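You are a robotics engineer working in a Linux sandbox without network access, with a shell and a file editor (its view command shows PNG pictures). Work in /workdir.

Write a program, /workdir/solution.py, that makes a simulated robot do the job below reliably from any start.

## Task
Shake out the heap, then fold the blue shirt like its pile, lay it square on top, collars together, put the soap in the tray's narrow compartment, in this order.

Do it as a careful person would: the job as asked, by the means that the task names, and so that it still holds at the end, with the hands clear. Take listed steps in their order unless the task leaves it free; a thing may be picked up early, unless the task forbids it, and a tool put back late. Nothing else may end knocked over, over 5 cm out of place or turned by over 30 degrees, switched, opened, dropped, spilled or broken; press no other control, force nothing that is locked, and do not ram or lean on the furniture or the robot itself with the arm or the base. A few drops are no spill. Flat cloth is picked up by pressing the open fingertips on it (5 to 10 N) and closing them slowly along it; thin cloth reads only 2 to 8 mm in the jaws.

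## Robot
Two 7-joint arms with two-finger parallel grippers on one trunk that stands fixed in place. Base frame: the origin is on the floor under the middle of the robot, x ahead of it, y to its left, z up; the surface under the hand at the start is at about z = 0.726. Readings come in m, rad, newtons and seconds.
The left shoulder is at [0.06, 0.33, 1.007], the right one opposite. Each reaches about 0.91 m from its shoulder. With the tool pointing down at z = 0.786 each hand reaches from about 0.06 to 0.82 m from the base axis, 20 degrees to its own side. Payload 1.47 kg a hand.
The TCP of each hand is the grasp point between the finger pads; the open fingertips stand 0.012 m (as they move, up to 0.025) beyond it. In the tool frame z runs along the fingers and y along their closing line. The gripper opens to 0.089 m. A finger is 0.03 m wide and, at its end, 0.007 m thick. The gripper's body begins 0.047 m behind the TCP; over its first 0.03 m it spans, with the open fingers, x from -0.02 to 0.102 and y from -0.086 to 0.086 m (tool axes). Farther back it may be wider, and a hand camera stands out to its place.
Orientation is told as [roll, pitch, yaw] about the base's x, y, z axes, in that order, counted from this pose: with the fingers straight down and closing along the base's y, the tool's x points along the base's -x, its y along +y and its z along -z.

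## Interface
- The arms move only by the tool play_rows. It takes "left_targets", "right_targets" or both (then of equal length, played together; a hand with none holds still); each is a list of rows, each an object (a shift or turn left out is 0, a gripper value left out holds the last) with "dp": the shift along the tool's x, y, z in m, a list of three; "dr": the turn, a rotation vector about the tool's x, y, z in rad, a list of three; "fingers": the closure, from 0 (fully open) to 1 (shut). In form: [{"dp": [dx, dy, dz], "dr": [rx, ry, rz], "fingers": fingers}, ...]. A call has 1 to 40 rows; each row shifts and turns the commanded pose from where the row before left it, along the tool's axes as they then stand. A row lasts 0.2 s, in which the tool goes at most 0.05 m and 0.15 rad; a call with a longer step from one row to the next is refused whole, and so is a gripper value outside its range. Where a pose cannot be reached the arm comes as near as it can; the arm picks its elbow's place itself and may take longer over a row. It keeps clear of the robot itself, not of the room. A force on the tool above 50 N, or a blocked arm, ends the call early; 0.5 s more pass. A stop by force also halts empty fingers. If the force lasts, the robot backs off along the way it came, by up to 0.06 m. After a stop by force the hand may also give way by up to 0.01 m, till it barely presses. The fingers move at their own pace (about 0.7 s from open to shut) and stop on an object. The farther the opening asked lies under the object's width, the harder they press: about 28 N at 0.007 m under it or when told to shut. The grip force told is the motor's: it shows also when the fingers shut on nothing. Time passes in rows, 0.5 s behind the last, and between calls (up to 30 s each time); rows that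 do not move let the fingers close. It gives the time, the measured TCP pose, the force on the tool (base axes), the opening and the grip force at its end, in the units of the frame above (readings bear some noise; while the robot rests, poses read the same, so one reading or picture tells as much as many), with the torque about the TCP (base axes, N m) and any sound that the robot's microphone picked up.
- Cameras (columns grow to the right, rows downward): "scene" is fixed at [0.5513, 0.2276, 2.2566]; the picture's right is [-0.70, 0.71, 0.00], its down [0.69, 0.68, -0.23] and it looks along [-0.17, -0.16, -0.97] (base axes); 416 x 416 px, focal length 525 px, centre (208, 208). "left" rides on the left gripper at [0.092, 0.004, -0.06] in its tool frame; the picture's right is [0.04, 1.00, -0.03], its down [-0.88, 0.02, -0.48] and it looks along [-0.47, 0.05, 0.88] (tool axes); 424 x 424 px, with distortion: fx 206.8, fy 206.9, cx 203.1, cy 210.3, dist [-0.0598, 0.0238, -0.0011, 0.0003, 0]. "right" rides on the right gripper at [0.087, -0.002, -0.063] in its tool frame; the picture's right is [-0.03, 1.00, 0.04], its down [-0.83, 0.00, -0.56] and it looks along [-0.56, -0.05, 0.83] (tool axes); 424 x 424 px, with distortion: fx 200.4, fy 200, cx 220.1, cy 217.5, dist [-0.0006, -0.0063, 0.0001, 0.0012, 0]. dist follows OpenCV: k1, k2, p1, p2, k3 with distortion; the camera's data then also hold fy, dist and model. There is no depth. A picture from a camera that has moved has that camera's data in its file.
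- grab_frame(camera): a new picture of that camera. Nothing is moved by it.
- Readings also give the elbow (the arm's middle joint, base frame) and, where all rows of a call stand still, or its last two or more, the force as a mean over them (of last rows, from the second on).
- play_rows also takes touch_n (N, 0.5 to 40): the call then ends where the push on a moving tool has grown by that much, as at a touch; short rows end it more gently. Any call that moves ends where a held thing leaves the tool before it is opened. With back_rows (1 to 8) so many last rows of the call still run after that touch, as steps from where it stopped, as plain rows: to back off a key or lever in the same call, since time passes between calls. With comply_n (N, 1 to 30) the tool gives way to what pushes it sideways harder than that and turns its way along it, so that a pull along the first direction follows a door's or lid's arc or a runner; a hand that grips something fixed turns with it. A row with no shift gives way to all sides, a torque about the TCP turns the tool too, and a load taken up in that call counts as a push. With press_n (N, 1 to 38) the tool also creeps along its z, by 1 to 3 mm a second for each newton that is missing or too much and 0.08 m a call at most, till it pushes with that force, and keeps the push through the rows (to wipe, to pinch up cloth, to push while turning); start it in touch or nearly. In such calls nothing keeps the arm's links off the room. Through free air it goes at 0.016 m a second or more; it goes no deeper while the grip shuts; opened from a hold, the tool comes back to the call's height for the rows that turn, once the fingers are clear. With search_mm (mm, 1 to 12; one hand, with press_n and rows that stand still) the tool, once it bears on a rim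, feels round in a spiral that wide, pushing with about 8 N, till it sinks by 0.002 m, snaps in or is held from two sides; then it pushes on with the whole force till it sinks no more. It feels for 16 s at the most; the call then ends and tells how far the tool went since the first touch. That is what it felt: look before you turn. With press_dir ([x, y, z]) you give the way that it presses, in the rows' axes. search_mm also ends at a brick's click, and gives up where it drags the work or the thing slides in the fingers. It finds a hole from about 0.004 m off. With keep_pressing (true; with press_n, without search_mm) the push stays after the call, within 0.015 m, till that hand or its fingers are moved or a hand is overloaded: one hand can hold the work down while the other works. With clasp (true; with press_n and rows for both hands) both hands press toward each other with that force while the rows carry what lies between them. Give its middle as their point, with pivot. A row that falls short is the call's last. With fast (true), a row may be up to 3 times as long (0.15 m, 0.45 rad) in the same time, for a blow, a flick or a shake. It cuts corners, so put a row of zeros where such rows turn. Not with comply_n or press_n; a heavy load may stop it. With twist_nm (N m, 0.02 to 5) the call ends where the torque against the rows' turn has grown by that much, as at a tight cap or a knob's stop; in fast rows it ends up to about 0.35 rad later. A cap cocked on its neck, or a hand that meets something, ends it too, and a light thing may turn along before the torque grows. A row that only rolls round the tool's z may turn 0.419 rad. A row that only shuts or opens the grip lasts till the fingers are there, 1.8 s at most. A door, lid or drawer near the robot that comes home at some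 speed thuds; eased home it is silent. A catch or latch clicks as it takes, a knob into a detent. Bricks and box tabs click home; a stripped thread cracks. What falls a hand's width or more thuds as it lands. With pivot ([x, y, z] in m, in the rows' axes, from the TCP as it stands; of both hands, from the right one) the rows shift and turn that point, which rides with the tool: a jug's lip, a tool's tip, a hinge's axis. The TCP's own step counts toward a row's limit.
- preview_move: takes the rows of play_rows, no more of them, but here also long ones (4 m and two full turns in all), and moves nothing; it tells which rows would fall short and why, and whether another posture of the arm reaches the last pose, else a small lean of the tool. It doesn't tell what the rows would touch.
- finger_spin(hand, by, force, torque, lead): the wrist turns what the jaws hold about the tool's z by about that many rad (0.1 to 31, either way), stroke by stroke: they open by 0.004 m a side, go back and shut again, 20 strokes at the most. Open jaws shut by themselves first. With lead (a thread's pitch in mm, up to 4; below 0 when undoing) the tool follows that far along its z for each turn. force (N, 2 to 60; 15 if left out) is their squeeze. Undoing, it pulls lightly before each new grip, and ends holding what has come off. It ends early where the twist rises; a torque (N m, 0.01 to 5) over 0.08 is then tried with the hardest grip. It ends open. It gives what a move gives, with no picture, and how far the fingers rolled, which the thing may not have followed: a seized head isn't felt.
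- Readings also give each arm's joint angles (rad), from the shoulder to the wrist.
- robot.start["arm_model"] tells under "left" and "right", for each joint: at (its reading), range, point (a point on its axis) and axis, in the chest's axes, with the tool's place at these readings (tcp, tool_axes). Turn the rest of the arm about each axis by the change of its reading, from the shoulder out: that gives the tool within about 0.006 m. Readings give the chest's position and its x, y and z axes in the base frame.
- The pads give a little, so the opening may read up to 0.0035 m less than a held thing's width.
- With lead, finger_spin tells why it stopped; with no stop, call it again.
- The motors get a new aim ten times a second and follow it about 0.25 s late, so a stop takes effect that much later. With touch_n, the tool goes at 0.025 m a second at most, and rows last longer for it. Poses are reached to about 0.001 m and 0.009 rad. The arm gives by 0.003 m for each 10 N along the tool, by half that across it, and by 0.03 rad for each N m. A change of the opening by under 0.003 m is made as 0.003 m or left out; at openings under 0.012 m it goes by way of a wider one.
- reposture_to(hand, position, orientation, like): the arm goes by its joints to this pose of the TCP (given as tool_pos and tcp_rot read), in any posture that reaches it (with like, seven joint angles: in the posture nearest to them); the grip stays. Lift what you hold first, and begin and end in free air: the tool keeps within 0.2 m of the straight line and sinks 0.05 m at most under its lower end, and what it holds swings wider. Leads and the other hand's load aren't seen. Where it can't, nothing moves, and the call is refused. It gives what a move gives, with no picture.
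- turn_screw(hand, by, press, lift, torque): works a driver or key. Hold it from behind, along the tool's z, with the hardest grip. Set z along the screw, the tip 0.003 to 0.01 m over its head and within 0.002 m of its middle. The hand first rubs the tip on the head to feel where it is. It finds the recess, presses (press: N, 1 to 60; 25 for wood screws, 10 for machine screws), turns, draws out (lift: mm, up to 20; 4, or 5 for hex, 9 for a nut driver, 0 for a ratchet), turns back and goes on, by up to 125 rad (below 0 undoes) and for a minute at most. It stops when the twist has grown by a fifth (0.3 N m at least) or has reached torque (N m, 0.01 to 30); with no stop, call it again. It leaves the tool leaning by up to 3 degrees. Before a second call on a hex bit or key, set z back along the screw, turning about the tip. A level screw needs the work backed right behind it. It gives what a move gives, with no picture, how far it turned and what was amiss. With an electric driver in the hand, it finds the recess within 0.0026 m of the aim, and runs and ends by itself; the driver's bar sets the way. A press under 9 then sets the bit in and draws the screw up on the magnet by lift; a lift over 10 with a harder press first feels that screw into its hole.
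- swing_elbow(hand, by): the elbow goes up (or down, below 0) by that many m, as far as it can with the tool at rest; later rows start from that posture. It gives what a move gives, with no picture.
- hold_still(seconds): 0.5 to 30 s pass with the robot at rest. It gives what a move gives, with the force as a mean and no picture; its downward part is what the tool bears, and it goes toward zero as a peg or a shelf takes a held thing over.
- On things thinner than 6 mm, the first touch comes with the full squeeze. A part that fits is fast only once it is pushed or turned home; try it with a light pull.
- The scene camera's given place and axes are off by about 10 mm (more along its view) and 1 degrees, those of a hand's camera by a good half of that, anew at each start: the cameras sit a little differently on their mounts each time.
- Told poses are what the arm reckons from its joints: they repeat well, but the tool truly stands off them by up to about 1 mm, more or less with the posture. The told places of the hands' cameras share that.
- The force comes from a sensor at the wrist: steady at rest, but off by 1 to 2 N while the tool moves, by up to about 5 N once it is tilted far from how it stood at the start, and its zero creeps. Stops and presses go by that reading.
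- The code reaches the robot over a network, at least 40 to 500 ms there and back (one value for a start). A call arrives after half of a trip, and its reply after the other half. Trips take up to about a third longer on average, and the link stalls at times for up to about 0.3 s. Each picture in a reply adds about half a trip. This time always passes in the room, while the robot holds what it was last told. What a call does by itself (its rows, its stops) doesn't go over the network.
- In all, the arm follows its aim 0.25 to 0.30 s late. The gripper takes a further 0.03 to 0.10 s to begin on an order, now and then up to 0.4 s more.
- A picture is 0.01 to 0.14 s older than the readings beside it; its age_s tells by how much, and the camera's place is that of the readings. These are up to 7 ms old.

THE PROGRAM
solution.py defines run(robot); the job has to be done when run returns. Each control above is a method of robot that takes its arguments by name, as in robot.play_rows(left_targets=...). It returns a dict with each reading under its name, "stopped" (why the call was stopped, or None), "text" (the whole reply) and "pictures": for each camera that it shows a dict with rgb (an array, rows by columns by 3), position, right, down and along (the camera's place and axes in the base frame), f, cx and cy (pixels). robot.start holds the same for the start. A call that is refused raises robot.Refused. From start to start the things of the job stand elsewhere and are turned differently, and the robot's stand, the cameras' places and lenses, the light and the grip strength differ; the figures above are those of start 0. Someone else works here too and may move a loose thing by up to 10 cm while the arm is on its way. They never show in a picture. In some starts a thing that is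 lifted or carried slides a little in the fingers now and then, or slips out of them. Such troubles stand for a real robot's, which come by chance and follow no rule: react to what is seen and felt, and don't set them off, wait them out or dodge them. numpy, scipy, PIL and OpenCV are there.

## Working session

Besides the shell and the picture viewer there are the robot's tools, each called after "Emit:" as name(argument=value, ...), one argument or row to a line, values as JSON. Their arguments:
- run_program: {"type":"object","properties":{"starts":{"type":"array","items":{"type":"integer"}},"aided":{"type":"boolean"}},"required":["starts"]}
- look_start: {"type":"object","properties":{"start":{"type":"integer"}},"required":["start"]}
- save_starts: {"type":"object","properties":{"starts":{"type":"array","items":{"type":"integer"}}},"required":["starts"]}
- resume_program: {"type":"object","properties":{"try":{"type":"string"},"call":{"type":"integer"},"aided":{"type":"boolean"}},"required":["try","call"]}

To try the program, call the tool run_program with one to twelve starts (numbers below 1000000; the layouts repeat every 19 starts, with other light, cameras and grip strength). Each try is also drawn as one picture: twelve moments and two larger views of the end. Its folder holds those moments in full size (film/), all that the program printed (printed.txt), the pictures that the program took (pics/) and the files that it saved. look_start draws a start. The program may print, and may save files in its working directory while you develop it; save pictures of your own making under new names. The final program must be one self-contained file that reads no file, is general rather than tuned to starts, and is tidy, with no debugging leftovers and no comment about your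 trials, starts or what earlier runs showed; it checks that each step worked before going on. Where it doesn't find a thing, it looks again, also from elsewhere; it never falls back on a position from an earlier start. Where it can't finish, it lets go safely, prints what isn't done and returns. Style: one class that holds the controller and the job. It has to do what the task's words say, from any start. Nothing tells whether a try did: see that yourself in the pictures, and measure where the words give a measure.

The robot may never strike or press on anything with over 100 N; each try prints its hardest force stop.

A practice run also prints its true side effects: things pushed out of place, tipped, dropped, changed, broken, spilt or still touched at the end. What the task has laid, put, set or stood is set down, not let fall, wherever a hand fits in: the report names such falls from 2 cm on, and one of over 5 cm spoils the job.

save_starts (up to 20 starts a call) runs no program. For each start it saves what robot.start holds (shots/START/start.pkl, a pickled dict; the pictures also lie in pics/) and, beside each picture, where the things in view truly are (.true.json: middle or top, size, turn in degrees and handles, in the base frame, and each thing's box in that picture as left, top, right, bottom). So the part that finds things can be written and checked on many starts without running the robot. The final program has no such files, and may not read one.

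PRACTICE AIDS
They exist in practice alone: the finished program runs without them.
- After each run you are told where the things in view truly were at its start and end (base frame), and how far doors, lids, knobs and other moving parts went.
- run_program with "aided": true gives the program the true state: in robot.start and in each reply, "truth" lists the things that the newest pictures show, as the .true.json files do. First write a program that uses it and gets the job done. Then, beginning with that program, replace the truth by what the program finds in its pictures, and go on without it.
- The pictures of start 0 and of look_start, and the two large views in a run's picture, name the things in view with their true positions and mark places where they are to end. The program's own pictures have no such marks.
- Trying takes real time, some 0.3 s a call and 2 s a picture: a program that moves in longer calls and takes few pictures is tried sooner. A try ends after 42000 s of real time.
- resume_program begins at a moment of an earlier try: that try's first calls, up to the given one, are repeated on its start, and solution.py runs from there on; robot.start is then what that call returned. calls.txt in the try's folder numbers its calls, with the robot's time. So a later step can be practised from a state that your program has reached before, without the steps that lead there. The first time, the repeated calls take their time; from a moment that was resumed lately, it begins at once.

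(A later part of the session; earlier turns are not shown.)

```bash
cd /workdir; sed -n 520,900p solution.py
```

```text
            steps = self.lines_in(pictures, 0.0, lambda view: norm(np.gradient(blur(view, 1.5), axis=axis)) / 0.06)
            grid = np.stack(np.meshgrid(offsets, stretch, indexing="ij")[::1 - 2 * axis], -1)
            score = np.array([np.percentile(self.sample(steps, grid @ flat_axes(a)), [15, 30, 50], axis=1).mean(0) for a in angles])
            best = score.max(0)
            row = np.nonzero((best == ndimage.maximum_filter1d(best, 11)) & (best >= (0.6, 1)[axis] * best.max()))[0][-1]
            return offsets[row], angles[score[:, row].argmax()]

        near, angle = edge(0, np.arange(-0.08, 0.06, 0.002), np.arange(-0.2, 0.35, 0.01), np.arange(-0.15, 0.15, 0.004))
        side = (corners(tray) @ flat_axes(angle)[1]).min()
        right, _ = edge(1, side - np.arange(0.006, 0.09, 0.002), near + np.arange(0.02, 0.78, 0.01), [angle])
        self.shift_frame(np.array([near, right + HALF_BENCH]) @ flat_axes(angle), angle)

    def shift_frame(self, origin, angle):
        self.origin = self.to_base([*origin, 0])
        self.turn += angle

    def find_basket(self, pictures, near, heights):
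        """The basket's rim, a thin bright line, within 0.1 m of a place: its box and its height."""
        offsets = np.arange(-0.28, 0.28, 0.003)
        grid = np.stack(np.meshgrid(offsets, offsets, indexing="ij"), -1)
        best = (0.2, None, None)
        for height in heights:
            rim = self.lines_in(pictures, height, lambda view: (blur(view, 1) - blur(view, 3)).mean(-1) / 0.06)
            for angle in np.arange(-0.7, 0.7, 0.02):
                turned = self.sample(rim, near + grid @ flat_axes(angle))
                sides = []
                for lines, run, halves in ((turned, 55, range(40, 60)), (turned.T, 75, range(31, 46))):
                    lines = ndimage.uniform_filter1d(lines, run, axis=1, mode="constant")
                    pairs = np.array([np.roll(lines, k // 2, 0) + np.roll(lines, -k // 2, 0) for k in range(2 * halves[0], 2 * halves[-1])])
                    sides.append((pairs.max(0), pairs.argmax(0) + 2 * halves[0]))
                score = (sides[0][0] + sides[1][0].T) / 4 * (np.abs(grid) < 0.11).all(-1)
                i, j = np.unravel_index(score.argmax(), score.shape)
                if score[i, j] > best[0]:
                    size = 0.003 * np.array([sides[0][1][i, j], sides[1][1][j, i]])
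                    best = (score[i, j], Box(near + grid[i, j] @ flat_axes(angle), angle, size), height)
        return best[1:]

    # ---------------------------------------------------------------- finding the shirt

    def lookup(self, image, points):
        """Values of a map in the cells nearest to these places."""
        index = ((self.cells[0, 0] - points) / self.CELL + 0.5).astype(int)
        return image[index[..., 0].clip(0, image.shape[0] - 1), index[..., 1].clip(0, image.shape[1] - 1)]

    def drawn(self, outline):
        mask = np.zeros(self.cells.shape[:2], np.uint8)
        return cv2.fillPoly(mask, [np.round((self.cells[0, 0] - outline) / self.CELL).astype(np.int32)[:, ::-1].copy()], 1) > 0

    def outline(self, mask, spacing):
        columns, rows = max(cv2.findContours(mask.astype(np.uint8), cv2.RETR_EXTERNAL, cv2.CHAIN_APPROX_NONE)[0], key=len)[:, 0].T
        return resampled(self.cells[rows, columns][::3], spacing)

    def match_cut(self, cloth):
        """Lay the shirt's cut on the cloth, doubled over where the cloth's near edge is. Gives the pose of the cut
        (the middle of its hem and its heading), where that edge is, and how much stays unexplained."""
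        cut, depth = depth_map(self.drawn(CUT), self.CELL), depth_map(cloth, self.CELL)
        crease = np.percentile(np.where(cloth, self.cells[..., 0], 1).min(0)[cloth.any(0)], 40)
        rim, inner = self.outline(cloth, 0.02), self.cells[::22, ::22][cloth[::22, ::22]]
        rim = rim[rim[:, 0] > crease + 0.03]
        weight = np.minimum(rim[:, 0] - crease, 0.25)
        seen = np.vstack([rim, inner])
        seen = np.stack([seen, seen * [-1, 1] + [2 * crease, 0]])[:, None]
        pattern = self.cells[::26, ::26][cut[::26, ::26] > 0]

        def misfit(poses):
            covered = self.lookup(cut, turned(seen - poses[:, None, :2], -poses[:, 2:])).max(0)
            laid = turned(pattern, poses[:, 2:]) + poses[:, None, :2]
            laid[..., 0] = crease + np.abs(laid[..., 0] - crease)
            off = np.abs(covered[:, :len(rim)])
            return (off / (off + 0.015) @ weight / weight.sum() + (-covered[:, len(rim):] / 0.03).clip(0, 1).mean(1)
                    + (-self.lookup(depth, laid) / 0.05).clip(0, 1).mean(1))

        grid = lattice(crease + np.arange(0, 0.42, 0.04), inner[:, 1].mean() + np.arange(-0.12, 0.13, 0.04), np.arange(0, 2 * np.pi, 0.13))
        from_middle = lambda poses: poses - np.c_[0.35 * unit(poses[:, 2]), np.zeros(len(poses))]
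        cost = misfit(from_middle(grid))
        for keep, spread in zip((150, 100, 60, 40, 30, 20, 12, 8, 6, 4), 0.02 * 0.78 ** np.arange(10)):
            trials = grid[np.argsort(cost)[:keep], None] + self.chance.normal(size=(keep, 14, 3)) * [1, 1, 3] * spread * (np.arange(14) > 0)[:, None]
            cost = misfit(from_middle(trials.reshape(-1, 3))).reshape(keep, -1)
            grid, cost = trials[np.arange(keep), cost.argmin(1)], cost.min(1)
        return from_middle(grid)[cost.argmin()], crease, cost.min()

    def fit_outline(self, cloth, outline, pose):
        """Shift and turn an outline from a pose till it lies on the cloth's rim: its pose, and how far off each point stays."""
        depth = depth_map(cloth, self.CELL)
        off = lambda pose: self.sample(depth, pose[:2] + turned(outline, pose[2]))
        for tolerance in (0.05, 0.008):
            pose = optimize.least_squares(off, pose, loss="soft_l1", f_scale=tolerance, x_scale=[1, 1, 3],
                                          jac=lambda pose: optimize.approx_fprime(pose, off, 0.002)).x
        return pose, off(pose)

    def extent(self, cloth, axis, at):
        """From where to where the cloth reaches along an axis of the bench, at this value of the other one."""
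        places = self.cells[cloth & (np.abs(self.cells[..., 1 - axis] - at) < 0.008)]
        if not len(places):
            raise Trouble("the shirt is not where it was laid")
        return np.array([places[:, axis].min(), places[:, axis].max()])

    def find_cloth(self, picture, height=0.005):
        """Map of the loose shirt in a picture."""
        blue, _ = self.tints(picture, height)
        pile = corners(self.pile)
        eye = self.to_bench(picture["position"])
        pile = np.vstack([pile, eye[:2] + (pile - eye[:2]) * eye[2] / (eye[2] - PILE_TOP)]).astype(np.float32)
        free = ~grown(self.drawn(cv2.convexHull(pile)[:, 0]), 5) & (self.cells[..., 0] > -0.02) & (np.abs(self.cells[..., 1]) < HALF_BENCH + 0.01)
        cloth = largest_blob((blue > max(0.25, 0.5 * np.percentile(blue[free], 98))) & free, 5)
        return cloth & (blue[cloth].sum() > 0.36 * cloth.sum())

    def locate_shirt(self):
        """Map of the loose shirt from the first camera that sees enough of it on the bench; else an empty one."""
        for camera in CAMERAS:
            cloth = self.find_cloth(self.picture(camera))
            if (grown(cloth, -12) & self.bare_bench()).any():
                return cloth
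        return np.zeros_like(cloth)

    def find_collar(self, cloth, near, search):
        """The pose of the collar on the cloth's rim, within so much of a pose."""
        poses = near + lattice(*[np.linspace(-search, search, 61)] * 2, np.arange(-0.4, 0.41, 0.05))
        rims = poses[:, None, :2] + turned(COLLAR, poses[:, 2:])
        cost = np.abs(self.lookup(depth_map(cloth, self.CELL), rims)).clip(0, 0.015) + ~self.lookup(cloth, rims - 0.02 * unit(poses[:, 2:]))
        return poses[cost.sum(1).argmin()]

    def neckline(self, picture, collar, height, search):
        """How plainly (0 to 1) the deep neckline of the front shows near the collar's pose: the edge of its band, and the seam beside that."""
        view, _ = self.top_view(picture, height)
        cloth = grown(self.tints(picture, height)[0] > 0.25, -3)
        slope = np.stack(np.gradient(-blur(np.log(view.sum(-1) + 10.0), 0.8)), -1) * cloth[..., None]
        slope -= blur(slope, 2)
        slope /= np.hypot(norm(slope), 0.006)[..., None]
        t = np.linspace(-0.85, 0.85, 30)
        places = collar[:2] + lattice(*[np.arange(-search, search + 0.001, 0.002)] * 2)[:, None]
        best = 0.0
        for depth, width, skew in product((0.072, 0.079, 0.086), (0.068, 0.074, 0.08), (-0.1, 0, 0.1)):
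            arc = turned(np.stack([depth * (np.abs(t) ** 2.3 - 1), width * t], -1), collar[2] + skew)
            out = unit(heading(np.gradient(arc, axis=0)) + np.pi / 2)
            edge, before_seam, after_seam = ((self.lookup(slope, places + arc + by * out) * out).sum(-1) ** 3 for by in (0, 0.0183, 0.0237))
            best = max(best, (0.44 * edge + 0.28 * (after_seam - before_seam)).mean(1).max())
        return best

    def front_shows(self, pose):
        """Look from close by at the collar of the shirt that lies at this pose: how plainly its front shows."""
        collar = pose + np.r_[SHIRT_LENGTH * unit(pose[2]), 0]
        picture = self.look_at("left" if np.sin(pose[2]) > 0 else "right", collar[:2] - 0.08 * unit(pose[2]), 0.3)
        return self.neckline(picture, self.find_collar(self.tints(picture, 0.005)[0] > 0.3, collar, 0.12), 0.005, 0.01)

    def groove(self, picture, height):
        """How sharp the darkest line is that runs along the cross fold of the shirt on the pile, a little way in from it."""
        inwards, across = np.arange(-0.01, 0.1, self.CELL), np.arange(-0.12, 0.121, self.CELL)
        strip = self.pile.centre + turned(lattice(inwards - self.pile.size[0] / 2, across), self.pile.angle)
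        shade = self.sample(np.log(self.top_view(picture, height)[0].sum(-1) + 10.0), strip).reshape(len(across), -1)
        return ndimage.gaussian_filter(shade, (4, 1.2), order=(0, 2))[:, (inwards > 0.025) & (inwards < 0.069)].max()

    def hold_near(self, cloth, point, inset=0.02):
        """The place nearest to a point that lies far enough inside the cloth for a pinch."""
        places = self.cells[(depth_map(cloth, self.CELL) > inset) & self.bare_bench()]
        if not len(places):
            raise Trouble("no part of the shirt lies where it can be pinched")
        return places[norm(places - np.asarray(point)[..., None, :]).argmin(-1)]

    def bare_bench(self):
        """Where the fingers can press on the bench itself."""
        return (self.cells[..., 0] > 0.012) & (self.cells[..., 1] < WALL_SIDE + 0.015) & ~self.inside(self.tray, 0.042) & ~self.inside(self.basket, 0.04)

    def can_pinch(self, grips):
        """Whether the hands reach these places together."""
        lines = []
        for hand, place in grips.items():
            if not 0.175 < norm(self.from_shoulder(hand, place)) < 0.85:
                return False
            goal = self.level_grip(hand, [*place, 0], self.outward(hand, place))
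            line = self.arm_line(hand, np.r_[goal["at"], goal["yaw"], goal["lean"]])
            camera = goal["at"] + tool_axes(goal["yaw"], goal["lean"]).apply(TIP_TO_CAMERA)
            lines.append(np.vstack([np.linspace(line[:-1], line[1:], 8).reshape(-1, 3), camera, goal["at"] + [0, 0, 0.1]]))
        return len(lines) < 2 or norm(lines[0][:, None] - lines[1]).min() > 0.15

    def best_grips(self, cloth, pose, crease):
        """The two single-layer places on the cloth's rim that come nearest to a corner of the hem and the shoulder
        of the same side: the grips, their distance in the cut, how far they are from those two, and the sag that makes
        up for the hem that a pinch at the doubled near edge gathers."""
        rim = resampled(CUT, 0.012)
        laid = turned(rim, pose[2]) + pose[:2]
        twin = turned(laid * [-1, 1] + [2 * crease, 0] - pose[:2], -pose[2])
        laid[:, 0] = crease + np.abs(laid[:, 0] - crease)
        near = laid[:, 0] < crease + 0.05
        single = (self.lookup(depth_map(self.drawn(CUT), self.CELL), twin) < -0.012) | near
        places = np.where(near[:, None], self.hold_near(cloth, laid, 0.012), self.hold_near(cloth, laid))
        doubt = 2 * np.abs(self.lookup(depth_map(cloth, self.CELL), laid)) + ~single
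        cost = np.min([(norm((rim - HALF_CUT[0] * side) * [1.5, 5]) + doubt)[:, None] + norm(rim - SHOULDER * side) + doubt
                       for side in np.array([[1, 1], [1, -1]])], 0) + 0.3 * np.outer(near, near) + (norm(rim[:, None] - rim) < 0.46)
        for hem, shoulder in np.transpose(np.unravel_index(np.argsort(cost, axis=None)[:(cost < 0.45).sum()], cost.shape)):
            for hand in HANDS if places[hem, 1] > places[shoulder, 1] else HANDS[::-1]:
                grips = {h: places[hem if h == hand else shoulder] for h in HANDS}
                if self.can_pinch(grips):
                    return grips, norm(rim[hem] - rim[shoulder]) - 0.04, cost[hem, shoulder], 0.065 * SIDE[hand] * near[hem]
        return None, None, None, None

    def loose_end(self, cloth, near=None):
        """Which hand pinches a corner that sticks out of the cloth, where and how high; if a place is given, the corner
        near it. A shirt that is not on the bench is felt for on the pile."""
        if not cloth.any():
            return "right", self.pile.centre, PILE_TOP + 0.006
        rim = self.outline(cloth, 0.01)
        places = self.hold_near(cloth, rim)
        cost = self.lookup(blur(cloth, 18), rim) + 0.22 * (rim[:, 0] < 0.1) + 0.02 * self.chance.normal(size=len(rim))
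        if near is not None:
            cost += 3 * norm(rim - near)
        stretch = np.array([norm(self.from_shoulder(h, places)) for h in HANDS])
        for index in np.argsort(cost + (stretch.min(0) - 0.6).clip(0, 0.1)):
            hand = HANDS[stretch[:, index].argmin()]
            if self.can_pinch({hand: places[index]}):
                return hand, places[index], 0.003
        raise Trouble("the shirt is out of reach")

    # ---------------------------------------------------------------- the survey

    def survey(self):
        """Look round with both hands, calibrate the cameras, and find the bench, the tray and the basket."""
        self.forget()
        shots = [(camera, self.robot.start["pictures"][camera]) for camera in CAMERAS]
        for target in ([0.32, -0.3], [0.25, -0.45], [0.25, -0.15], [0.45, -0.35]):
            self.reposture("right", self.pose_above("right", target + 0.02 * self.chance.normal(size=2), 0.66))
            self.tray = self.find_tray(self.picture("right"), 0.0)
            if self.tray:
                break
        else:
            raise Trouble("the tray is not found")
        self.shift_frame(self.tray.centre - [0.045 + self.tray.size[0] / 2, -0.4] @ flat_axes(self.tray.angle), self.tray.angle)
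        self.tray = Box(np.array([0.29, -0.4]), 0.0, self.tray.size)
        views = {"left": [self.rest_pose("left"), self.view_pose("left", [0.27, 0.1, 0.48], [0.3, 0.05], -0.9),
                          self.view_pose("left", [0.28, 0.33, 0.5], [0.36, 0.36], 0.3), self.pose_above("left", np.array([0.36, 0.44]), 0.62)],
                 "right": [self.view_pose("right", [0.28, -0.45, 0.46], [0.3, -0.48], -0.9), self.view_pose("right", [0.24, -0.18, 0.5], [0.33, -0.1], 0.6),
                           self.pose_above("right", np.array([0.4, -0.3]), 0.55), self.rest_pose("right")]}
        for step in range(4):
            for h in HANDS[::-1]:
                self.reposture(h, views[h][step])
            shots += [(h, self.picture(h)) for h in HANDS]
        shots.append(("scene", self.picture("scene")))
        self.calibrate(shots)
        left, right = ([remounted(picture, self.mount[h]) for camera, picture in shots[3:] if camera == h] for h in HANDS)
        self.locate_tray()
        self.find_bench(left + right, self.tray)
        self.locate_tray()
        self.tray_home = self.tray
        self.basket, self.basket_rim = self.find_basket(left, np.array([0.39, 0.45]), np.arange(0.07, 0.105, 0.008))
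        if not self.basket:
            raise Trouble("the basket is not found")
        self.basket_home = self.basket
        self.rest()

    def locate_tray(self):
        """Look for the tray and its pile where the tray should be, then round about."""
        for offset in ([0, 0], [0.06, 0.08], [0.06, -0.08], [-0.06, 0]):
            picture = self.look_at("right", self.tray.centre + offset, 0.66)
            tray = self.find_tray(picture, self.tray.angle)
            pile = tray and self.find_pile(picture, tray)
            if pile:
                self.tray, self.pile = tray, pile
                return
        raise Trouble("the tray with the pile is not found")

    # ---------------------------------------------------------------- basket, tray and soap

    def move_basket(self, corner, angle):
        """Slide the basket by its right wall till its near right corner is at this place."""
        def grip(corner, angle, lift=0.0, **more):
            at = [*(corner + 0.075 * unit(angle)), self.basket_rim - 0.028 + lift]
            return {"left": dict(at=at, yaw=angle, lean=0.6 * unit(angle), **more)}

        start = corners(self.basket)[2], self.basket.angle
        self.travel(grip(*start, 0.1))
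        self.go(grip(*start, 0.035, gap=0.05), speed=0.2)
        self.go(grip(*start), touch_n=8)
        self.move({"left": dict(gap=0)})
        if not self.holds("left"):
            raise Trouble("the basket's wall is not in the jaws")
        self.move(grip(corner, angle, 0.002), speed=0.15)
        pose = self.pose("left")
        self.basket = Box(pose[:2] + (self.basket.size / 2 - [0.075, 0]) @ flat_axes(pose[3]), pose[3], self.basket.size)
        self.move({"left": dict(gap=0.04)})
        self.go({"left": self.shifted("left", [-0.03, 0, 0.1])}, {"left": dict(gap=JAWS)})

    def put_basket(self, corner, angle):
        for _ in range(4):
            pictures = [self.look_at("left", self.basket.centre - [0, side], 0.55) for side in (0.14, 0.03)]
            self.basket = self.find_basket(pictures, self.basket.centre, [self.basket_rim])[0] or self.basket
            if norm(corners(self.basket)[2] - corner) < 0.02 and abs(self.basket.angle - angle) < 0.1:
                return
            try:
                self.move_basket(corner, angle)
            except Trouble:
                self.let_go()
        raise Trouble("the basket does not go to its place")

    def basket_aside(self, far):
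        """Put the basket along the bench's left edge: out of the shirt's way, or where the hand can reach into it."""
        v = HALF_BENCH - 0.02 - self.basket_home.size[1]
        self.put_basket(np.array([min(self.farthest("left", v, 0.055, 0.005) - 0.075, 0.55) if far else 0.28, v]), 0.0)

    def turn_tray(self, centre, angle):
        """Straddle the rim at the narrow compartment with the open jaws, and turn the tray as with a wrench. The hold, the
        hand's lean and the tray's path are chosen to keep the wrist away from the shoulder and the camera off the pile."""
        tray, way, share = self.tray, np.sign(angle - self.tray.angle), np.linspace(0, 1, 21)
        angles, leans = tray.angle + share * (angle - tray.angle), np.linspace(-0.12, 0.12, 13)[:, None]

        def plan(flip, aside, bulge):
            middles = tray.centre + np.outer(share, centre - tray.centre) + np.outer(np.sin(np.pi * share), [bulge * np.ptp(angles), 0])
            rims, yaws = middles + turned(np.array([0.003 - tray.size[0] / 2, aside]), angles), angles - 0.33 * way + flip
            room = norm(self.from_shoulder("right", rims - WRIST_TO_TIP[1] * leans[..., None] * unit(yaws)))
            cramp = 200 * (0.33 - room).clip(0) ** 2 + 5 * (leans - (0 if flip else 0.1)) ** 2
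            twist = np.abs(yaws - 0.3 * way * (share == 0) - self.outward("right", rims)).max()
            return cramp.min(0).max() + 4 * max(twist - 2.4, 0) ** 2 + abs(aside) + bulge, middles, rims, yaws, leans[cramp.argmin(0), 0]

        _, middles, rims, yaws, leans = min(starmap(plan, product((0, np.pi, -np.pi), (0, 0.035, -0.035, 0.07, -0.07), (0.04, 0.07, 0.1))), key=lambda p: p[0])

        def straddle(step, height, slack=0.0):
            yaw = yaws[step] - way * slack
            return {"right": dict(at=[*rims[step], height], yaw=yaw, lean=leans[step] * unit(yaw), gap=JAWS)}

        self.travel(straddle(0, 0.15, 0.3))
        self.go(straddle(0, 0.02, 0.3), speed=0.2)
        self.move(straddle(0, -0.012, 0.3), touch_n=4, speed=0.015)
        height = self.place("right")[2] + 0.002
        if height > 0.006:
            raise Trouble("a finger stands on the tray's rim")
        self.move(*[straddle(step, height) for step in range(len(share))], speed=0.15)
        done = norm(rims - self.place("right")[:2]).argmin()
        self.tray = Box(middles[done], angles[done], tray.size)
        self.move({"right": dict(yaw=self.pose("right")[3] - way * 0.25)}, speed=0.15)
        self.go({"right": self.shifted("right", [0, 0, 0.15])})

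    def put_tray(self, centre, angle):
        for _ in range(4):
            self.locate_tray()
            if abs(self.tray.angle - angle) < 0.12 and norm(self.tray.centre - centre) < 0.03:
                return
            try:
                if abs(self.tray.angle - angle) < 0.3:
                    self.turn_tray((centre + self.tray.centre) / 2, angle - np.copysign(0.5, angle))
                self.turn_tray(centre, angle)
            except Trouble:
                self.let_go()
        raise Trouble("the tray does not go to its place")

    def locate_soap(self, hand):
        """Find the soap from close above; if it is not where it was, search the bench from higher up."""
        for target, height in [(self.soap_place, 0.3), (self.soap_place, 0.55), ([0.2, 0.35 * SIDE[hand]], 0.6), ([0.25, 0.05], 0.6)]:
            soap = self.find_soap(self.look_at(hand, np.array(target), height))
            if soap and (height > 0.3 or norm(soap.centre - target) > 0.05):
                soap = self.find_soap(self.look_at(hand, soap.centre, 0.3))
            if soap:
                self.soap_place = soap.centre
                return soap
        raise Trouble("the soap is not found")

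    def carry_soap(self, hand, route, height, yaw=0.0, tilt=0.0, floor=0.0):
        """Take the soap across its width, leaning away from a wall of the basket beside it. Carry it along a route at this height,
        set it down on the floor at the end, and see that it lies there. On the route the fingers lean to their left by tilt."""
        def over(place, height, yaw=yaw, tilt=tilt, **more):
            goal = self.level_grip(hand, [*place, height], yaw, 0.25, **more)
            return {hand: {**goal, "lean": goal["lean"] + tilt * unit(yaw + np.pi / 2)}}

        def check_grip():
            if not self.holds_soap(hand):
                raise Trouble("the soap is not in the jaws")

        soap, target = self.locate_soap(hand), np.array(route[-1])
        angle, wall = wrap(soap.angle, -0.7, np.pi), min(resampled(corners(self.basket), 0.01) - soap.centre, key=norm)
        slant = 0.3 * np.sin(heading(wall) - angle) if norm(wall) < 0.065 else tilt
        grip = lambda height: over(soap.centre, height + 0.03 * abs(slant), angle, slant, gap=0.072)
        lift = lambda by: {hand: self.shifted(hand, [0, 0, by]), "speed": 0.12}
        self.travel(grip(0.15))
        self.go(grip(0.035), touch_n=8)
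        if not self.move(grip(0.005), touch_n=4):
            self.move(lift(0.005))
        self.move({hand: dict(gap=0)})
        check_grip()
        taken = self.place(hand)[2]
        arrived = self.move(lift(height - taken), *[over(place, height) for place in route], over(target, 0.032), speed=0.2)
        check_grip()
        if arrived:
            self.move(over(target, -0.002), touch_n=3)
```

```bash
cd /workdir; sed -n 900,1260p solution.py
```

```text
            self.move(over(target, -0.002), touch_n=3)
        if self.place(hand)[2] > taken + floor + 0.012 + 0.03 * abs(slant - tilt):
            self.move(lift(0.1))
            raise Trouble("the soap does not come down")
        self.soap_place = target
        self.move({hand: dict(gap=self.state[hand + "_gripper_width"] + 0.012)})
        self.move(lift(0.14), {hand: dict(gap=JAWS)})
        if (np.abs(flat_axes(yaw) @ (self.locate_soap(hand).centre - target)) > [0.035, 0.013]).any():
            raise Trouble("the soap does not lie where it was set")

    def feel_bench(self, place):
        """Take the bench's height from a touch on a bare place."""
        touch = lambda height: {"left": self.level_grip("left", [*place, height], 0.0, gap=0.012)}
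        self.travel(touch(0.12))
        self.go(touch(0.012), speed=0.2)
        if not self.move(touch(-0.012), touch_n=4, speed=0.01):
            self.origin[2] += np.clip(self.place("left")[2] - touch(0)["left"]["at"][2], -0.008, 0.008)
        self.move(touch(0.15), {"left": dict(gap=JAWS)})

    def clear_bench(self):
        """Make room for the shirt: the soap waits in the basket, and the basket at the back."""
        self.soap_place = np.array([0.12, 0.42])
        self.basket_aside(far=False)
        self.persist(lambda: self.carry_soap("left", [self.basket.centre - [0.04, 0]], self.basket_rim + 0.028, floor=0.012), 10)
        self.basket_aside(far=True)
        self.feel_bench([0.2, 0.42])
        self.rest()

    def tray_back(self):
        self.put_tray(self.tray_home.centre, self.tray_home.angle)

    def basket_back(self):
        self.put_basket(corners(self.basket_home)[2], self.basket_home.angle)
        self.rest()

    def soap_to_tray(self):
        """Bring the soap along the narrow compartment with the right hand, leaning away from the pile."""
        self.travel({"left": as_goal(self.pose_above("left", self.basket.centre, 0.55))})
        self.locate_tray()
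        route = self.tray.centre + np.array([[0.044 - self.tray.size[0] / 2, side] for side in (0.24, -0.03)]) @ flat_axes(self.tray.angle)
        self.carry_soap("right", route, 0.048, self.tray.angle - np.pi / 2, 0.15)

    def store_soap(self):
        """Pass the soap from the basket to the right hand by way of the bench, and put it in the tray."""
        self.basket_aside(far=False)
        self.soap_place = self.basket.centre - [0.04, 0]
        self.persist(lambda: self.carry_soap("left", [self.to_bench([0.48, 0, 0])[:2]], self.basket_rim + 0.028), 10)
        self.persist(self.soap_to_tray, 10)
        self.rest("right")

    # ---------------------------------------------------------------- handling cloth

    def pinch(self, grips, yaw=None, gap=0.045, floor=0.0):
        """Press the open fingertips on the cloth at each hand's place, shut them and lift a little."""
        at = lambda height: {h: self.level_grip(h, [*place, floor + height], self.outward(h, place) if yaw is None else yaw, gap=gap)
                             for h, place in grips.items()}
        self.travel(at(0.14))
        self.go({h: dict(gap=gap) for h in grips}, at(0.02), {**at(0.0), "speed": 0.1}, speed=0.35)
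        for _ in range(8):
            push = {h: self.force(h)[2] for h in grips}
            if all(3 < force < 14 for force in push.values()):
                break
            self.move({h: self.shifted(h, [0, 0, -0.004 if force < 1.2 else 0.00045 * (force - 8)]) for h, force in push.items()})
        shut = lambda lift, gap, rows: {**{h: self.shifted(h, [0, 0, lift], gap=gap) for h in grips}, "rows": rows}
        self.carry(shut(-0.001, gap / 2, 1), shut(0.0, 0, 4), shut(0.03, 0, 1), hands=grips)

    def carry(self, *legs, hands=HANDS, **options):
        self.go(*legs, **options)
        if not all(self.holds(h) for h in hands):
            raise Trouble("the shirt is not in the jaws")

    def bar(self, middle, height, span, angle=np.pi / 2, yaw=0.0, lean=0.0, sag=0.0, **more):
        """A leg that has the hands this far apart, the left one towards the heading angle from their middle.
        sag lowers the left hand, or the right one if it is below zero."""
        half = np.sqrt(span ** 2 - sag ** 2) / 2 * unit(angle)
        return {**{h: dict(at=[*(middle + SIDE[h] * half), height - max(SIDE[h] * sag, 0)], yaw=yaw, lean=[lean, 0]) for h in HANDS}, **more}

    def tension(self):
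        line = self.place("left") - self.place("right")
        return (self.force("right") - self.force("left")) @ line / norm(line) / 2

    def release(self, *hands):
        """Open the jaws and lift the hands off the cloth, singly if they are in each other's way, and bring them to rest."""
        above = {h: self.shifted(h, [0, 0, 0.14]) for h in hands or HANDS}
        lift = lambda *hands: self.move({**{h: dict(gap=0.045) for h in hands}, "rows": 2}, {h: above[h] for h in hands},
                                        {h: dict(gap=JAWS) for h in hands}, speed=0.3)
        if not lift(*above):
            for h in above:
                lift(h)
        self.rest(*above)

    def let_go(self):
        """Set down whatever the hands hold on a free part of the bench, and bring them to rest."""
        laden = [h for h in HANDS if self.place(h)[2] > 0.08 and (self.holds(h) or self.holds_soap(h))]
        u, v = (0.16, 0.4) if laden == ["left"] and self.holds_soap("left") else (0.25, 0.14)
        with suppress(Trouble):
            if laden:
                over = lambda height: {h: dict(at=[u, v + SIDE[h] * 0.13 * (len(laden) - 1), height], yaw=0.0) for h in laden}
                aside = {h: dict(at=[0.2, 0.1 + SIDE[h] * 0.36, 0.5], yaw=0.0) for h in HANDS}
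                self.move({**aside, **over(max(self.place(h)[2] for h in laden))}, over(0.05), speed=0.3)
                self.move(over(0.006), touch_n=4)
        with suppress(Trouble):
            self.move({h: dict(gap=min(self.state[h + "_gripper_width"] + 0.03, JAWS)) for h in HANDS})
            self.move({h: self.shifted(h, [0, 0, max(0.2 - self.place(h)[2], 0)]) for h in HANDS}, {h: dict(gap=JAWS) for h in HANDS}, speed=0.3)
            self.rest()

    def shake(self, hands):
        strokes = [[0.04, 0, -0.11], [0, 0, 0], [-0.04, 0, -0.11], [0, 0, 0]]
        self.carry(*[{h: self.shifted(h, stroke) for h in hands} for stroke in strokes], hands=hands, speed=0.7)

    def hoist(self, hand, place, floor):
        """Lift the shirt clear of the bench in one hand and shake it, with the other hand watching. Gives the hand's place."""
        other, side = OTHER[hand], SIDE[hand]
        top = np.array([0.24, 0.11 - 0.11 * side, 0.82])
        self.travel({other: as_goal(self.view_pose(other, np.array([0.16, top[1] - 0.24 * side, 0.5]), top[:2] + [0.05, 0], 0.5 * side))})
        self.pinch({hand: place}, floor=floor)
        self.carry({hand: self.shifted(hand, [0, 0, 0.2])}, {hand: dict(at=top, yaw=self.outward(hand, top))}, hands=[hand])
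        self.shake([hand])
        return top

    def trail(self, hand, place, floor):
        """Hoist the shirt, trail its lowest end on the bench, lower if it hangs short, and pinch that end with the other hand."""
        other, side = OTHER[hand], SIDE[hand]
        top = self.hoist(hand, place, floor)
        for lower in (0.0, 0.22):
            path = top + [[0, 0, -lower], [0, 0.46 * side, -0.46 - lower]]
            self.carry(*[{hand: dict(at=at, yaw=self.outward(hand, at))} for at in path], hands=[hand], speed=0.35)
            cloth = self.find_cloth(self.picture(other)) & (side * (self.cells[..., 1] - top[1]) < 0.28)
            if grown(cloth, -12).any():
                points = self.cells[cloth]
                return self.pinch({other: self.hold_near(cloth, points[norm(points - path[1, :2]).argmax()])}, floor=0.003)
        raise Trouble("the shirt's end is not found")

    def lane_middle(self, span):
        """Where the middle between the hands goes so that the shirt lands between tray and wall."""
        return min(corners(self.tray)[:, 1].max() + span / 2 + 0.11, WALL_SIDE - span / 2)

    def hang(self, span, step, height, sag=0.0):
        """Lift the shirt in both hands, draw them apart till it is taut, and shake it. Gives their distance."""
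        held = lambda span: self.bar([0.25, self.lane_middle(span)], height, span, sag=sag)
        self.carry({h: self.shifted(h, 0.03 * (self.place(OTHER[h]) - self.place(h)) + [0, 0, 0.17]) for h in HANDS}, held(span))
        slack = min(self.tension(), 1.0)
        while self.tension() < slack + 0.9 and span < 0.78:
            span += step
            self.carry(held(span))
        while self.tension() > slack + 2.5 and span > 0.36:
            span -= min((self.tension() - slack - 1.2) / 130, step)
            self.carry(held(span))
        self.shake(HANDS)
        return span

    def lay(self, *legs):
        for h in HANDS:
            self.straighten(h)
        self.carry(*legs)
        self.release()

    def common_reach(self, v, span, height):
        return min(self.farthest(h, v + SIDE[h] * span / 2, height) for h in HANDS)

    def lay_towards(self, span, drop, sag=0.0):
        """Lay the hanging shirt out from the back of the bench to its near edge, the lower hand leading. That turns it over."""
        v = self.lane_middle(span)
        lead = np.array([-abs(sag) / 2, min(sag / 2, WALL_SIDE - v - span / 2)])
        far = min(0.03 + drop, self.common_reach(v, span, drop + 0.03))
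        path = [(far, drop + 0.03, 1, 0.3), (far, drop - 0.03, 1, 0.15), (0.23, 0.2, 0.5, 0.35), (0.03, 0.022, 0, 0.25)]
        self.lay(*[self.bar([u, v] + share * lead, height, span, np.pi / 2 + share * sag / span, sag=share * sag, speed=speed)
                   for u, height, share, speed in path])

    def lay_away(self, span):
        """Lay the shirt, which hangs by one side, out from the near edge to the back, with its sleeves tucked under."""
        v = self.lane_middle(span)
        far = min(0.49, self.common_reach(v, span, 0.02))
        path = [(0.14, 0.62, 0.25), (0.14, 0.57, 0.15), (0.01, 0.46, 0.25), (0.01, 0.42, 0.2), (far - 0.05, 0.06, 0.3), (far, 0.02, 0.15)]
        self.lay(*[self.bar([u, v], height, span, speed=speed) for u, height, speed in path])

    def untangle(self, cloth, pose=None):
        """Hang the shirt by a corner, take its lowest end too, and lay it out. If its pose is known, that corner is
        the near shoulder: the hem then hangs free, and comes to lie underneath, out of the next pinch."""
        shoulder = None if pose is None else min(pose[:2] + turned(SHOULDER * [[1, 1], [1, -1]], pose[2]), key=lambda place: place[0])
        self.trail(*self.loose_end(cloth, shoulder))
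        self.lay_towards(self.hang(0.48, 0.06, 0.65), 0.52)
        self.turnovers = 0

    def spread_shirt(self):
        """Shake the shirt out and lay it down, again and again, till it lies flat across the bench, front up. Gives its pose."""
        other_face = 1.0
        while self.shakes_left:
            self.shakes_left -= 1
            cloth, grips = self.locate_shirt(), None
            if cloth.sum() * self.CELL ** 2 > 0.14:
                pose, crease, misfit = self.match_cut(cloth)
                if misfit < 0.55:
                    grips, span, doubt, sag = self.best_grips(cloth, pose, crease)
            if not grips:
                self.untangle(cloth)
                continue
            across = abs(np.cos(pose[2])) < 0.4 and min(place[0] for place in grips.values()) > crease + 0.25
            ready = flat = across and misfit < 0.45 and doubt < 0.15
            if flat:
                face = self.front_shows(pose)
                ready, other_face = face > np.clip(other_face + 0.1, 0.24, 0.34), face
            if not ready and self.turnovers >= (4 if flat else 1 if across else 3):
                self.untangle(cloth, pose)
                continue
            self.pinch(grips, floor=0.001)
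            span = self.hang(span - 0.02, 0.03, 0.67, sag)
            if not ready:
                self.lay_towards(span, 0.58, sag)
                self.turnovers += 1
                continue
            self.lay_away(span)
            cloth, side = self.locate_shirt(), np.sign(np.sin(pose[2]))
            pose, off = self.fit_outline(cloth, BODY, [0.27, self.lane_middle(span) - 0.3 * side, side * np.pi / 2])
            if np.percentile(np.maximum(-off, off / 2), 90) < np.interp(self.shakes_left, [12, 24], [0.017, 0.012]):
                return pose
            self.untangle(cloth, pose)
        raise Trouble("the shirt does not come to lie flat")

    # ---------------------------------------------------------------- folding

    def fold_across(self, pose):
        """Lift the shirt by its side seams so that it doubles over to the pile's length, give it a quarter turn, and lay
        it down with the chest on top. Gives the way that the collar then points along u, 1 or -1."""
        seams = sorted(pose[:2] + turned(np.array([[SHIRT_LENGTH - 0.008 - self.pile.size[0], side] for side in (0.218, -0.218)]), pose[2]), key=lambda place: -place[0])
        middle, span, way = np.mean(seams, 0), 0.435, -np.sign(np.sin(pose[2]))
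        v = np.clip(self.to_bench([0.06, 0, 0])[1] + 0.17, 0.2, WALL_SIDE - 0.02 - span / 2)
        near = np.clip(self.to_bench(self.shoulder["left"])[0] + 0.28, 0.045, 0.13)
        start, end = (near, near + 0.36) if way < 0 else (near + 0.36, near)
        self.pinch(dict(zip(HANDS, seams)), yaw=0.0)
        taken = {h: self.pose(h) for h in HANDS}

        def swing(middle, height, angle, speed):
            leg = self.bar(middle, height, span, angle, speed=speed)
            for h in HANDS:
                leg[h].update(yaw=taken[h][3] + angle, lean=turned(taken[h][4:], angle))
            return leg

        self.carry(swing(middle, 0.2, 0.1, 0.35), swing(middle, 0.36, 0.6, 0.35), swing([0.23, 0.2], 0.4, 1.1, 0.35), swing([0.23, v], 0.4, np.pi / 2, 0.35))
        path = [(start, 0.4, 0.25), (start, 0.33, 0.15), (end + 0.05 * way, 0.05, 0.3), (end, 0.015, 0.15)]
        self.lay(*[swing([u, v], height, np.pi / 2, speed) for u, height, speed in path])
        self.side_fold_line(way, 0.014)
        return way

    def side_fold_line(self, way, tolerance=0.03):
        """Where to pinch the doubled shirt, at the hem that lies under the chest and at the cross fold; and how far it reaches to the right."""
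        cloth = self.locate_shirt()
        middle = self.extent(cloth, 1, 0.22).mean()
        across = middle + np.linspace(-0.15, 0.15, 7)
        folds, tops = np.transpose([self.extent(cloth, 0, v)[::int(way)] for v in across])
        fold, angle = np.array([folds.mean(), middle]), heading(way * np.array([1, -np.polyfit(across, folds, 1)[0]]))
        length, neck = turned(self.find_collar(cloth, [tops[3] + 0.02 * way, middle, angle], 0.06)[:2] - fold, -angle)
        waist = self.extent(cloth, 1, fold[0] + 0.05 * way)
        if max(abs(length - 0.02 - self.pile.size[0]), abs(np.ptp(waist) - 0.48) / 3, abs(way * (waist.mean() - middle) - neck) / 3) > tolerance:
            raise Trouble("the doubled shirt does not lie square")
        aside = neck + 0.006 - way * (self.pile.size[1] / 2 - 0.008)
        line = fold + turned(np.array([[0.02 + 0.004 * way, aside], [min(SHIRT_LENGTH - length, length - 0.02) - 0.035, aside]]), angle)
        return line[::int(way)], self.cells[cloth][:, 1].min()

    def fold_onto_pile(self, way):
        """Lift the doubled shirt along its right fold line, so that this side folds back, give it a quarter turn,
        and lay it on the pile so that its other side folds under."""
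        _, right = self.side_fold_line(way)
        self.put_tray(np.array([0.175, min(right - 0.035, 0.04) - self.tray.size[0] / 2]), -way * np.pi / 2)
        line, _ = self.side_fold_line(way)
        self.pinch(dict(zip(HANDS, line)), yaw=0.0, gap=0.06, floor=0.003)
        middle, span, pile = line.mean(0), norm(line[0] - line[1]) + 0.008, self.pile
        angle = wrap(pile.angle, np.pi / 2, np.pi)
        aim = pile.centre + (0.021 + 0.004 * way + span / 2 - pile.size[0] / 2) * unit(pile.angle)
        swing = lambda middle, height, angle, lean, speed: self.bar(middle, height, span, angle, angle - np.pi, lean, speed=speed)
        over = lambda beyond, height, lean, speed: swing(aim + beyond * unit(angle - np.pi / 2), PILE_TOP + height, angle, lean, speed)
        self.carry(swing(middle, 0.15, np.pi, 0, 0.25), swing(middle, 0.35, 2.6, 0, 0.35), swing((middle + aim) / 2, 0.54, 2.0, 0.4, 0.35), over(-0.1, 0.53, 0.5, 0.35))
        self.carry(over(-0.1, 0.46, 0.5, 0.15), over(0.23, 0.228, 0.5, 0.3), over(0.08, 0.215, 0.3, 0.3), over(-0.04, 0.11, 0.3, 0.3), over(-0.107, 0.03, 0.3, 0.15))
        self.release()

    def pat_packet(self):
        """Press the folded shirt flat along both its sides."""
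        side = np.array([[-0.145, 0.105], [-0.05, 0.105], [0.06, 0.105]])
        spots = self.pile.centre + turned(np.vstack([side, side[::-1] * [1, -1]]), self.pile.angle)
        over = lambda spot, height: {"right": self.level_grip("right", [*spot, PILE_TOP + height], 0.0, gap=0.04)}
        self.travel(over(spots[0], 0.12))
        for spot in spots:
            self.go(over(spot, 0.1), {**over(spot, 0.042), "speed": 0.2})
            self.move(over(spot, 0.002), touch_n=6)
            self.go(over(spot, 0.1), speed=0.2)
        self.move({"right": dict(gap=JAWS)})

    def check_packet(self):
        """See that the folded shirt keeps within the pile's edges, with its cross fold flat and its collar in the middle over the pile's."""
        pile, height = self.pile, PILE_TOP + 0.015
        picture = self.look_at("right", pile.centre, 0.55)
        packet = largest_blob((self.tints(picture, height)[0] > 0.25) & self.inside(pile, 0.12), 5)
        with_collar = Box(pile.centre + 0.005 * unit(pile.angle), pile.angle, pile.size + [0.01, 0])
        if (packet & ~self.inside(with_collar, 0.02)).sum() > 10:
            raise Trouble("the folded shirt sticks out over its pile")
        if self.groove(picture, height) > 0.07:
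            raise Trouble("the folded shirt's edge is rolled over")
        collar = np.r_[pile.centre + pile.size[0] / 2 * unit(pile.angle), pile.angle]
        if self.neckline(self.look_at("right", collar[:2] - 0.08 * unit(pile.angle), 0.3 + height), collar, height, 0.03) < 0.25:
            raise Trouble("the collar does not show in the middle")
        self.rest("right")

    def take_back(self):
        """Lift the shirt from wherever it lies, set it down on the free part of the bench, and put the tray back."""
        hand, place, floor = self.loose_end(self.locate_shirt())
        self.hoist(hand, place, floor)
        self.carry(*[{hand: dict(at=[0.25, 0.23, height])} for height in (0.7, 0.05)], hands=[hand], speed=0.35)
        self.release(hand)
        self.rest()
        self.tray_back()

    # ---------------------------------------------------------------- the job

    def persist(self, step, tries=4):
        for left in range(tries)[::-1]:
            try:
                return step()
            except Trouble:
                if not left:
                    raise
                self.let_go()

    def stack_shirt(self, tries=4):
        """Shake out, fold and stack the shirt; begin anew while the result is not neat."""
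        for left in range(tries)[::-1]:
            self.shakes_left = 32
            way = self.persist(lambda: self.fold_across(self.spread_shirt()), 12)
            try:
                self.fold_onto_pile(way)
                self.pat_packet()
                return self.check_packet()
            except Trouble:
                if not left:
                    raise
                self.let_go()
                self.persist(self.take_back)

    def work(self):
        """Do the job. A step that keeps failing is reported, and the rest is done as far as it can be."""
        steps = [("finding the things", lambda: self.persist(self.survey)), ("making room for the shirt", self.clear_bench),
                 ("shaking out, folding and stacking the shirt", self.stack_shirt), ("putting the tray back", self.tray_back),
                 ("putting the soap in the tray", self.store_soap), ("putting the basket back", self.basket_back)]
        for name, step in steps:
            try:
                step()
            except Trouble as trouble:
                print(f"Not done: {name} ({trouble}).")
                self.let_go()
                if not self.basket_home:
                    print("Not done: the shirt and the soap.")
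                    return


def run(robot):
    ShirtJob(robot).work()
```

```bash
cd /workdir; ls runs/038_start276 runs/038_start276/film; for i in runs/038_*; do echo == $i; cat $i/printed.txt; wc -l $i/calls.txt; ls $i/pics | wc -l; ls -la --time-style=full-iso $i/calls.txt; done
```

```text
runs/038_start276:
calls.txt
film
film.png
pics
printed.txt
solution.py

runs/038_start276/film:
00_0s.png
01_45s.png
02_99s.png
03_189s.png
04_297s.png
05_464s.png
06_674s.png
07_838s.png
08_1036s.png
09_1355s.png
10_1672s.png
11_2001s.png
== runs/038_start270
303 runs/038_start270/calls.txt
118
-rw-r--r-- 1 agent agent 6825 1970-01-01 00:00:00.000000000 +0000 runs/038_start270/calls.txt
== runs/038_start271
622 runs/038_start271/calls.txt
190
-rw-r--r-- 1 agent agent 14296 1970-01-01 00:00:00.000000000 +0000 runs/038_start271/calls.txt
== runs/038_start272
286 runs/038_start272/calls.txt
112
-rw-r--r-- 1 agent agent 6425 1970-01-01 00:00:00.000000000 +0000 runs/038_start272/calls.txt
== runs/038_start273
583 runs/038_start273/calls.txt
180
-rw-r--r-- 1 agent agent 13394 1970-01-01 00:00:00.000000000 +0000 runs/038_start273/calls.txt
== runs/038_start274
364 runs/038_start274/calls.txt
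136
-rw-r--r-- 1 agent agent 8239 1970-01-01 00:00:00.000000000 +0000 runs/038_start274/calls.txt
== runs/038_start275
273 runs/038_start275/calls.txt
112
-rw-r--r-- 1 agent agent 6141 1970-01-01 00:00:00.000000000 +0000 runs/038_start275/calls.txt
== runs/038_start276
Not done: shaking out, folding and stacking the shirt (the shirt does not come to lie flat).
823 runs/038_start276/calls.txt
212
-rw-r--r-- 1 agent agent 19094 1970-01-01 00:00:00.000000000 +0000 runs/038_start276/calls.txt
== runs/038_start277
250 runs/038_start277/calls.txt
108
-rw-r--r-- 1 agent agent 5611 1970-01-01 00:00:00.000000000 +0000 runs/038_start277/calls.txt
== runs/038_start278
401 runs/038_start278/calls.txt
146
-rw-r--r-- 1 agent agent 9062 1970-01-01 00:00:00.000000000 +0000 runs/038_start278/calls.txt
== runs/038_start279
409 runs/038_start279/calls.txt
146
-rw-r--r-- 1 agent agent 9239 1970-01-01 00:00:00.000000000 +0000 runs/038_start279/calls.txt
== runs/038_start280
311 runs/038_start280/calls.txt
120
-rw-r--r-- 1 agent agent 7011 1970-01-01 00:00:00.000000000 +0000 runs/038_start280/calls.txt
== runs/038_start281
288 runs/038_start281/calls.txt
116
-rw-r--r-- 1 agent agent 6482 1970-01-01 00:00:00.000000000 +0000 runs/038_start281/calls.txt
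```

```bash
cd /workdir; ls -ld --time-style=full-iso runs/03[5-8]*; nproc; uptime; python3 - <<'E'
from PIL import Image, ImageDraw
import glob
ims=[]
for n in range(270,282):
    d=f'runs/038_start{n}'
    f=sorted(glob.glob(d+'/film/*.png'))[-1]
    im=Image.open(f); print(n,im.size, f)
print(Image.open('runs/038_start270/film.png').size)
E
head -30 runs/038_start276/calls.txt; ls runs/038_start276/pics | grep png | tr '\n' ' '
```

```text
drwxr-xr-x 4 agent agent 4096 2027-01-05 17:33:00.656690009 +0000 runs/035_start219
drwxr-xr-x 4 agent agent 4096 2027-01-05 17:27:06.008673054 +0000 runs/035_start220
drwxr-xr-x 4 agent agent 4096 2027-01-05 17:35:09.892696187 +0000 runs/035_start221
drwxr-xr-x 4 agent agent 4096 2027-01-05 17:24:25.960665403 +0000 runs/035_start222
drwxr-xr-x 4 agent agent 4096 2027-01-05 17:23:29.036662682 +0000 runs/035_start223
drwxr-xr-x 4 agent agent 4096 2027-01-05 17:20:44.556654819 +0000 runs/035_start224
drwxr-xr-x 4 agent agent 4096 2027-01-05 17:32:29.316688511 +0000 runs/035_start225
drwxr-xr-x 4 agent agent 4096 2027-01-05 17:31:20.012685197 +0000 runs/035_start226
drwxr-xr-x 4 agent agent 4096 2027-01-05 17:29:46.508680727 +0000 runs/035_start227
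drwxr-xr-x 4 agent agent 4096 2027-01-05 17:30:43.184683437 +0000 runs/035_start228
drwxr-xr-x 4 agent agent 4096 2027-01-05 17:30:59.548684219 +0000 runs/035_start229
drwxr-xr-x 4 agent agent 4096 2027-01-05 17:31:11.896684809 +0000 runs/035_start230
drwxr-xr-x 4 agent agent 4096 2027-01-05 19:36:43.968890947 +0000 runs/037_start238
drwxr-xr-x 4 agent agent 4096 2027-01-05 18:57:31.388932422 +0000 runs/037_start240
drwxr-xr-x 4 agent agent 4096 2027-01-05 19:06:31.996958266 +0000 runs/037_start241
drwxr-xr-x 4 agent agent 4096 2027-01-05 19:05:46.968956113 +0000 runs/037_start242
drwxr-xr-x 4 agent agent 4096 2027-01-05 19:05:21.960954918 +0000 runs/037_start243
drwxr-xr-x 4 agent agent 4096 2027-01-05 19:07:23.856960745 +0000 runs/037_start244
drwxr-xr-x 4 agent agent 4096 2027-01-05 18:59:58.736939466 +0000 runs/037_start245
drwxr-xr-x 4 agent agent 4096 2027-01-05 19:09:37.252967122 +0000 runs/037_start246
drwxr-xr-x 4 agent agent 4096 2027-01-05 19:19:10.348994520 +0000 runs/037_start248
drwxr-xr-x 4 agent agent 4096 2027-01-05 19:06:06.956957069 +0000 runs/037_start252
drwxr-xr-x 4 agent agent 4096 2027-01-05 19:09:06.664965660 +0000 runs/037_start253
drwxr-xr-x 4 agent agent 4096 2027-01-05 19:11:15.828971835 +0000 runs/037_start265
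drwxr-xr-x 4 agent agent 4096 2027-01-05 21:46:37.793263541 +0000 runs/038_start270
drwxr-xr-x 4 agent agent 4096 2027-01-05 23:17:54.789525375 +0000 runs/038_start271
drwxr-xr-x 4 agent agent 4096 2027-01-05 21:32:15.781222331 +0000 runs/038_start272
drwxr-xr-x 4 agent agent 4096 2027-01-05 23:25:47.781547987 +0000 runs/038_start273
drwxr-xr-x 4 agent agent 4096 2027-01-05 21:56:40.517292355 +0000 runs/038_start274
drwxr-xr-x 4 agent agent 4096 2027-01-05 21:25:22.509202574 +0000 runs/038_start275
drwxr-xr-x 4 agent agent 4096 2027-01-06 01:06:19.401836337 +0000 runs/038_start276
drwxr-xr-x 4 agent agent 4096 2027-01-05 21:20:04.633187378 +0000 runs/038_start277
drwxr-xr-x 4 agent agent 4096 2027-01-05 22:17:54.277353248 +0000 runs/038_start278
drwxr-xr-x 4 agent agent 4096 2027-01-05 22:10:56.381333270 +0000 runs/038_start279
drwxr-xr-x 4 agent agent 4096 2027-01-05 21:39:54.093244241 +0000 runs/038_start280
drwxr-xr-x 4 agent agent 4096 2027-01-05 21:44:25.157257200 +0000 runs/038_start281
2
 05:22:59 up 1 day, 17:11,  0 users,  load average: 0.00, 0.00, 0.00
270 (640, 400) runs/038_start270/film/11_630s.png
271 (640, 400) runs/038_start271/film/11_1330s.png
272 (640, 400) runs/038_start272/film/11_546s.png
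273 (640, 400) runs/038_start273/film/11_1338s.png
274 (640, 400) runs/038_start274/film/11_740s.png
275 (640, 400) runs/038_start275/film/11_541s.png
276 (640, 400) runs/038_start276/film/11_2001s.png
277 (640, 400) runs/038_start277/film/11_524s.png
278 (640, 400) runs/038_start278/film/11_822s.png
279 (640, 400) runs/038_start279/film/11_797s.png
280 (640, 400) runs/038_start280/film/11_638s.png
281 (640, 400) runs/038_start281/film/11_652s.png
(1280, 1000)
1 3.7 s reposture_to
2 3.9 s grab_frame
3 5.7 s reposture_to
4 10.4 s reposture_to
5 10.6 s grab_frame
6 10.9 s grab_frame
7 13.8 s reposture_to
8 16.1 s reposture_to
9 16.3 s grab_frame
10 16.7 s grab_frame
11 18.8 s reposture_to
12 21.2 s reposture_to
13 21.4 s grab_frame
14 21.8 s grab_frame
15 23.3 s reposture_to
16 25.2 s reposture_to
17 25.4 s grab_frame
18 25.7 s grab_frame
19 26.1 s grab_frame
20 31.4 s grab_frame
21 33.0 s reposture_to
22 33.2 s grab_frame
23 38.9 s reposture_to
24 40.8 s reposture_to
25 41.0 s grab_frame
26 42.4 s reposture_to
27 42.6 s grab_frame
28 45.4 s reposture_to
29 46.6 s play_rows
30 48.8 s play_rows
000_left.png 000_right.png 000_scene.png 002_right.png 006_left.png 007_right.png 012_left.png 013_right.png 017_left.png 018_right.png 021_left.png 022_right.png 023_scene.png 024_right.png 027_right.png 031_left.png 033_left.png 045_left.png 047_left.png 050_left.png 063_left.png 065_left.png 080_left.png 082_left.png 084_left.png 095_left.png 098_left.png 105_left.png 115_left.png 117_left.png 133_left.png 145_left.png 157_left.png 171_left.png 174_left.png 188_left.png 190_left.png 204_left.png 214_right.png 227_left.png 238_right.png 251_left.png 262_left.png 274_left.png 285_right.png 297_left.png 308_left.png 320_left.png 329_right.png 341_left.png 351_right.png 364_left.png 374_left.png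 385_left.png 394_right.png 407_left.png 418_left.png 428_left.png 439_left.png 450_left.png 461_left.png 471_left.png 482_left.png 492_left.png 503_left.png 514_left.png 525_left.png 535_left.png 545_left.png 557_left.png 567_left.png 578_left.png 588_left.png 598_left.png 609_left.png 620_left.png 630_left.png 642_left.png 651_left.png 662_left.png 673_left.png 683_left.png 693_left.png 705_left.png 715_left.png 726_left.png 737_left.png 749_left.png 758_right.png 770_left.png 780_left.png 792_left.png 832_right.png 834_left.png 836_left.png 845_left.png 847_left.png 849_left.png 859_left.png 861_right.png 863_right.png 874_right.png 877_left.png 879_left.png 888_left.png 890_left.png 
```

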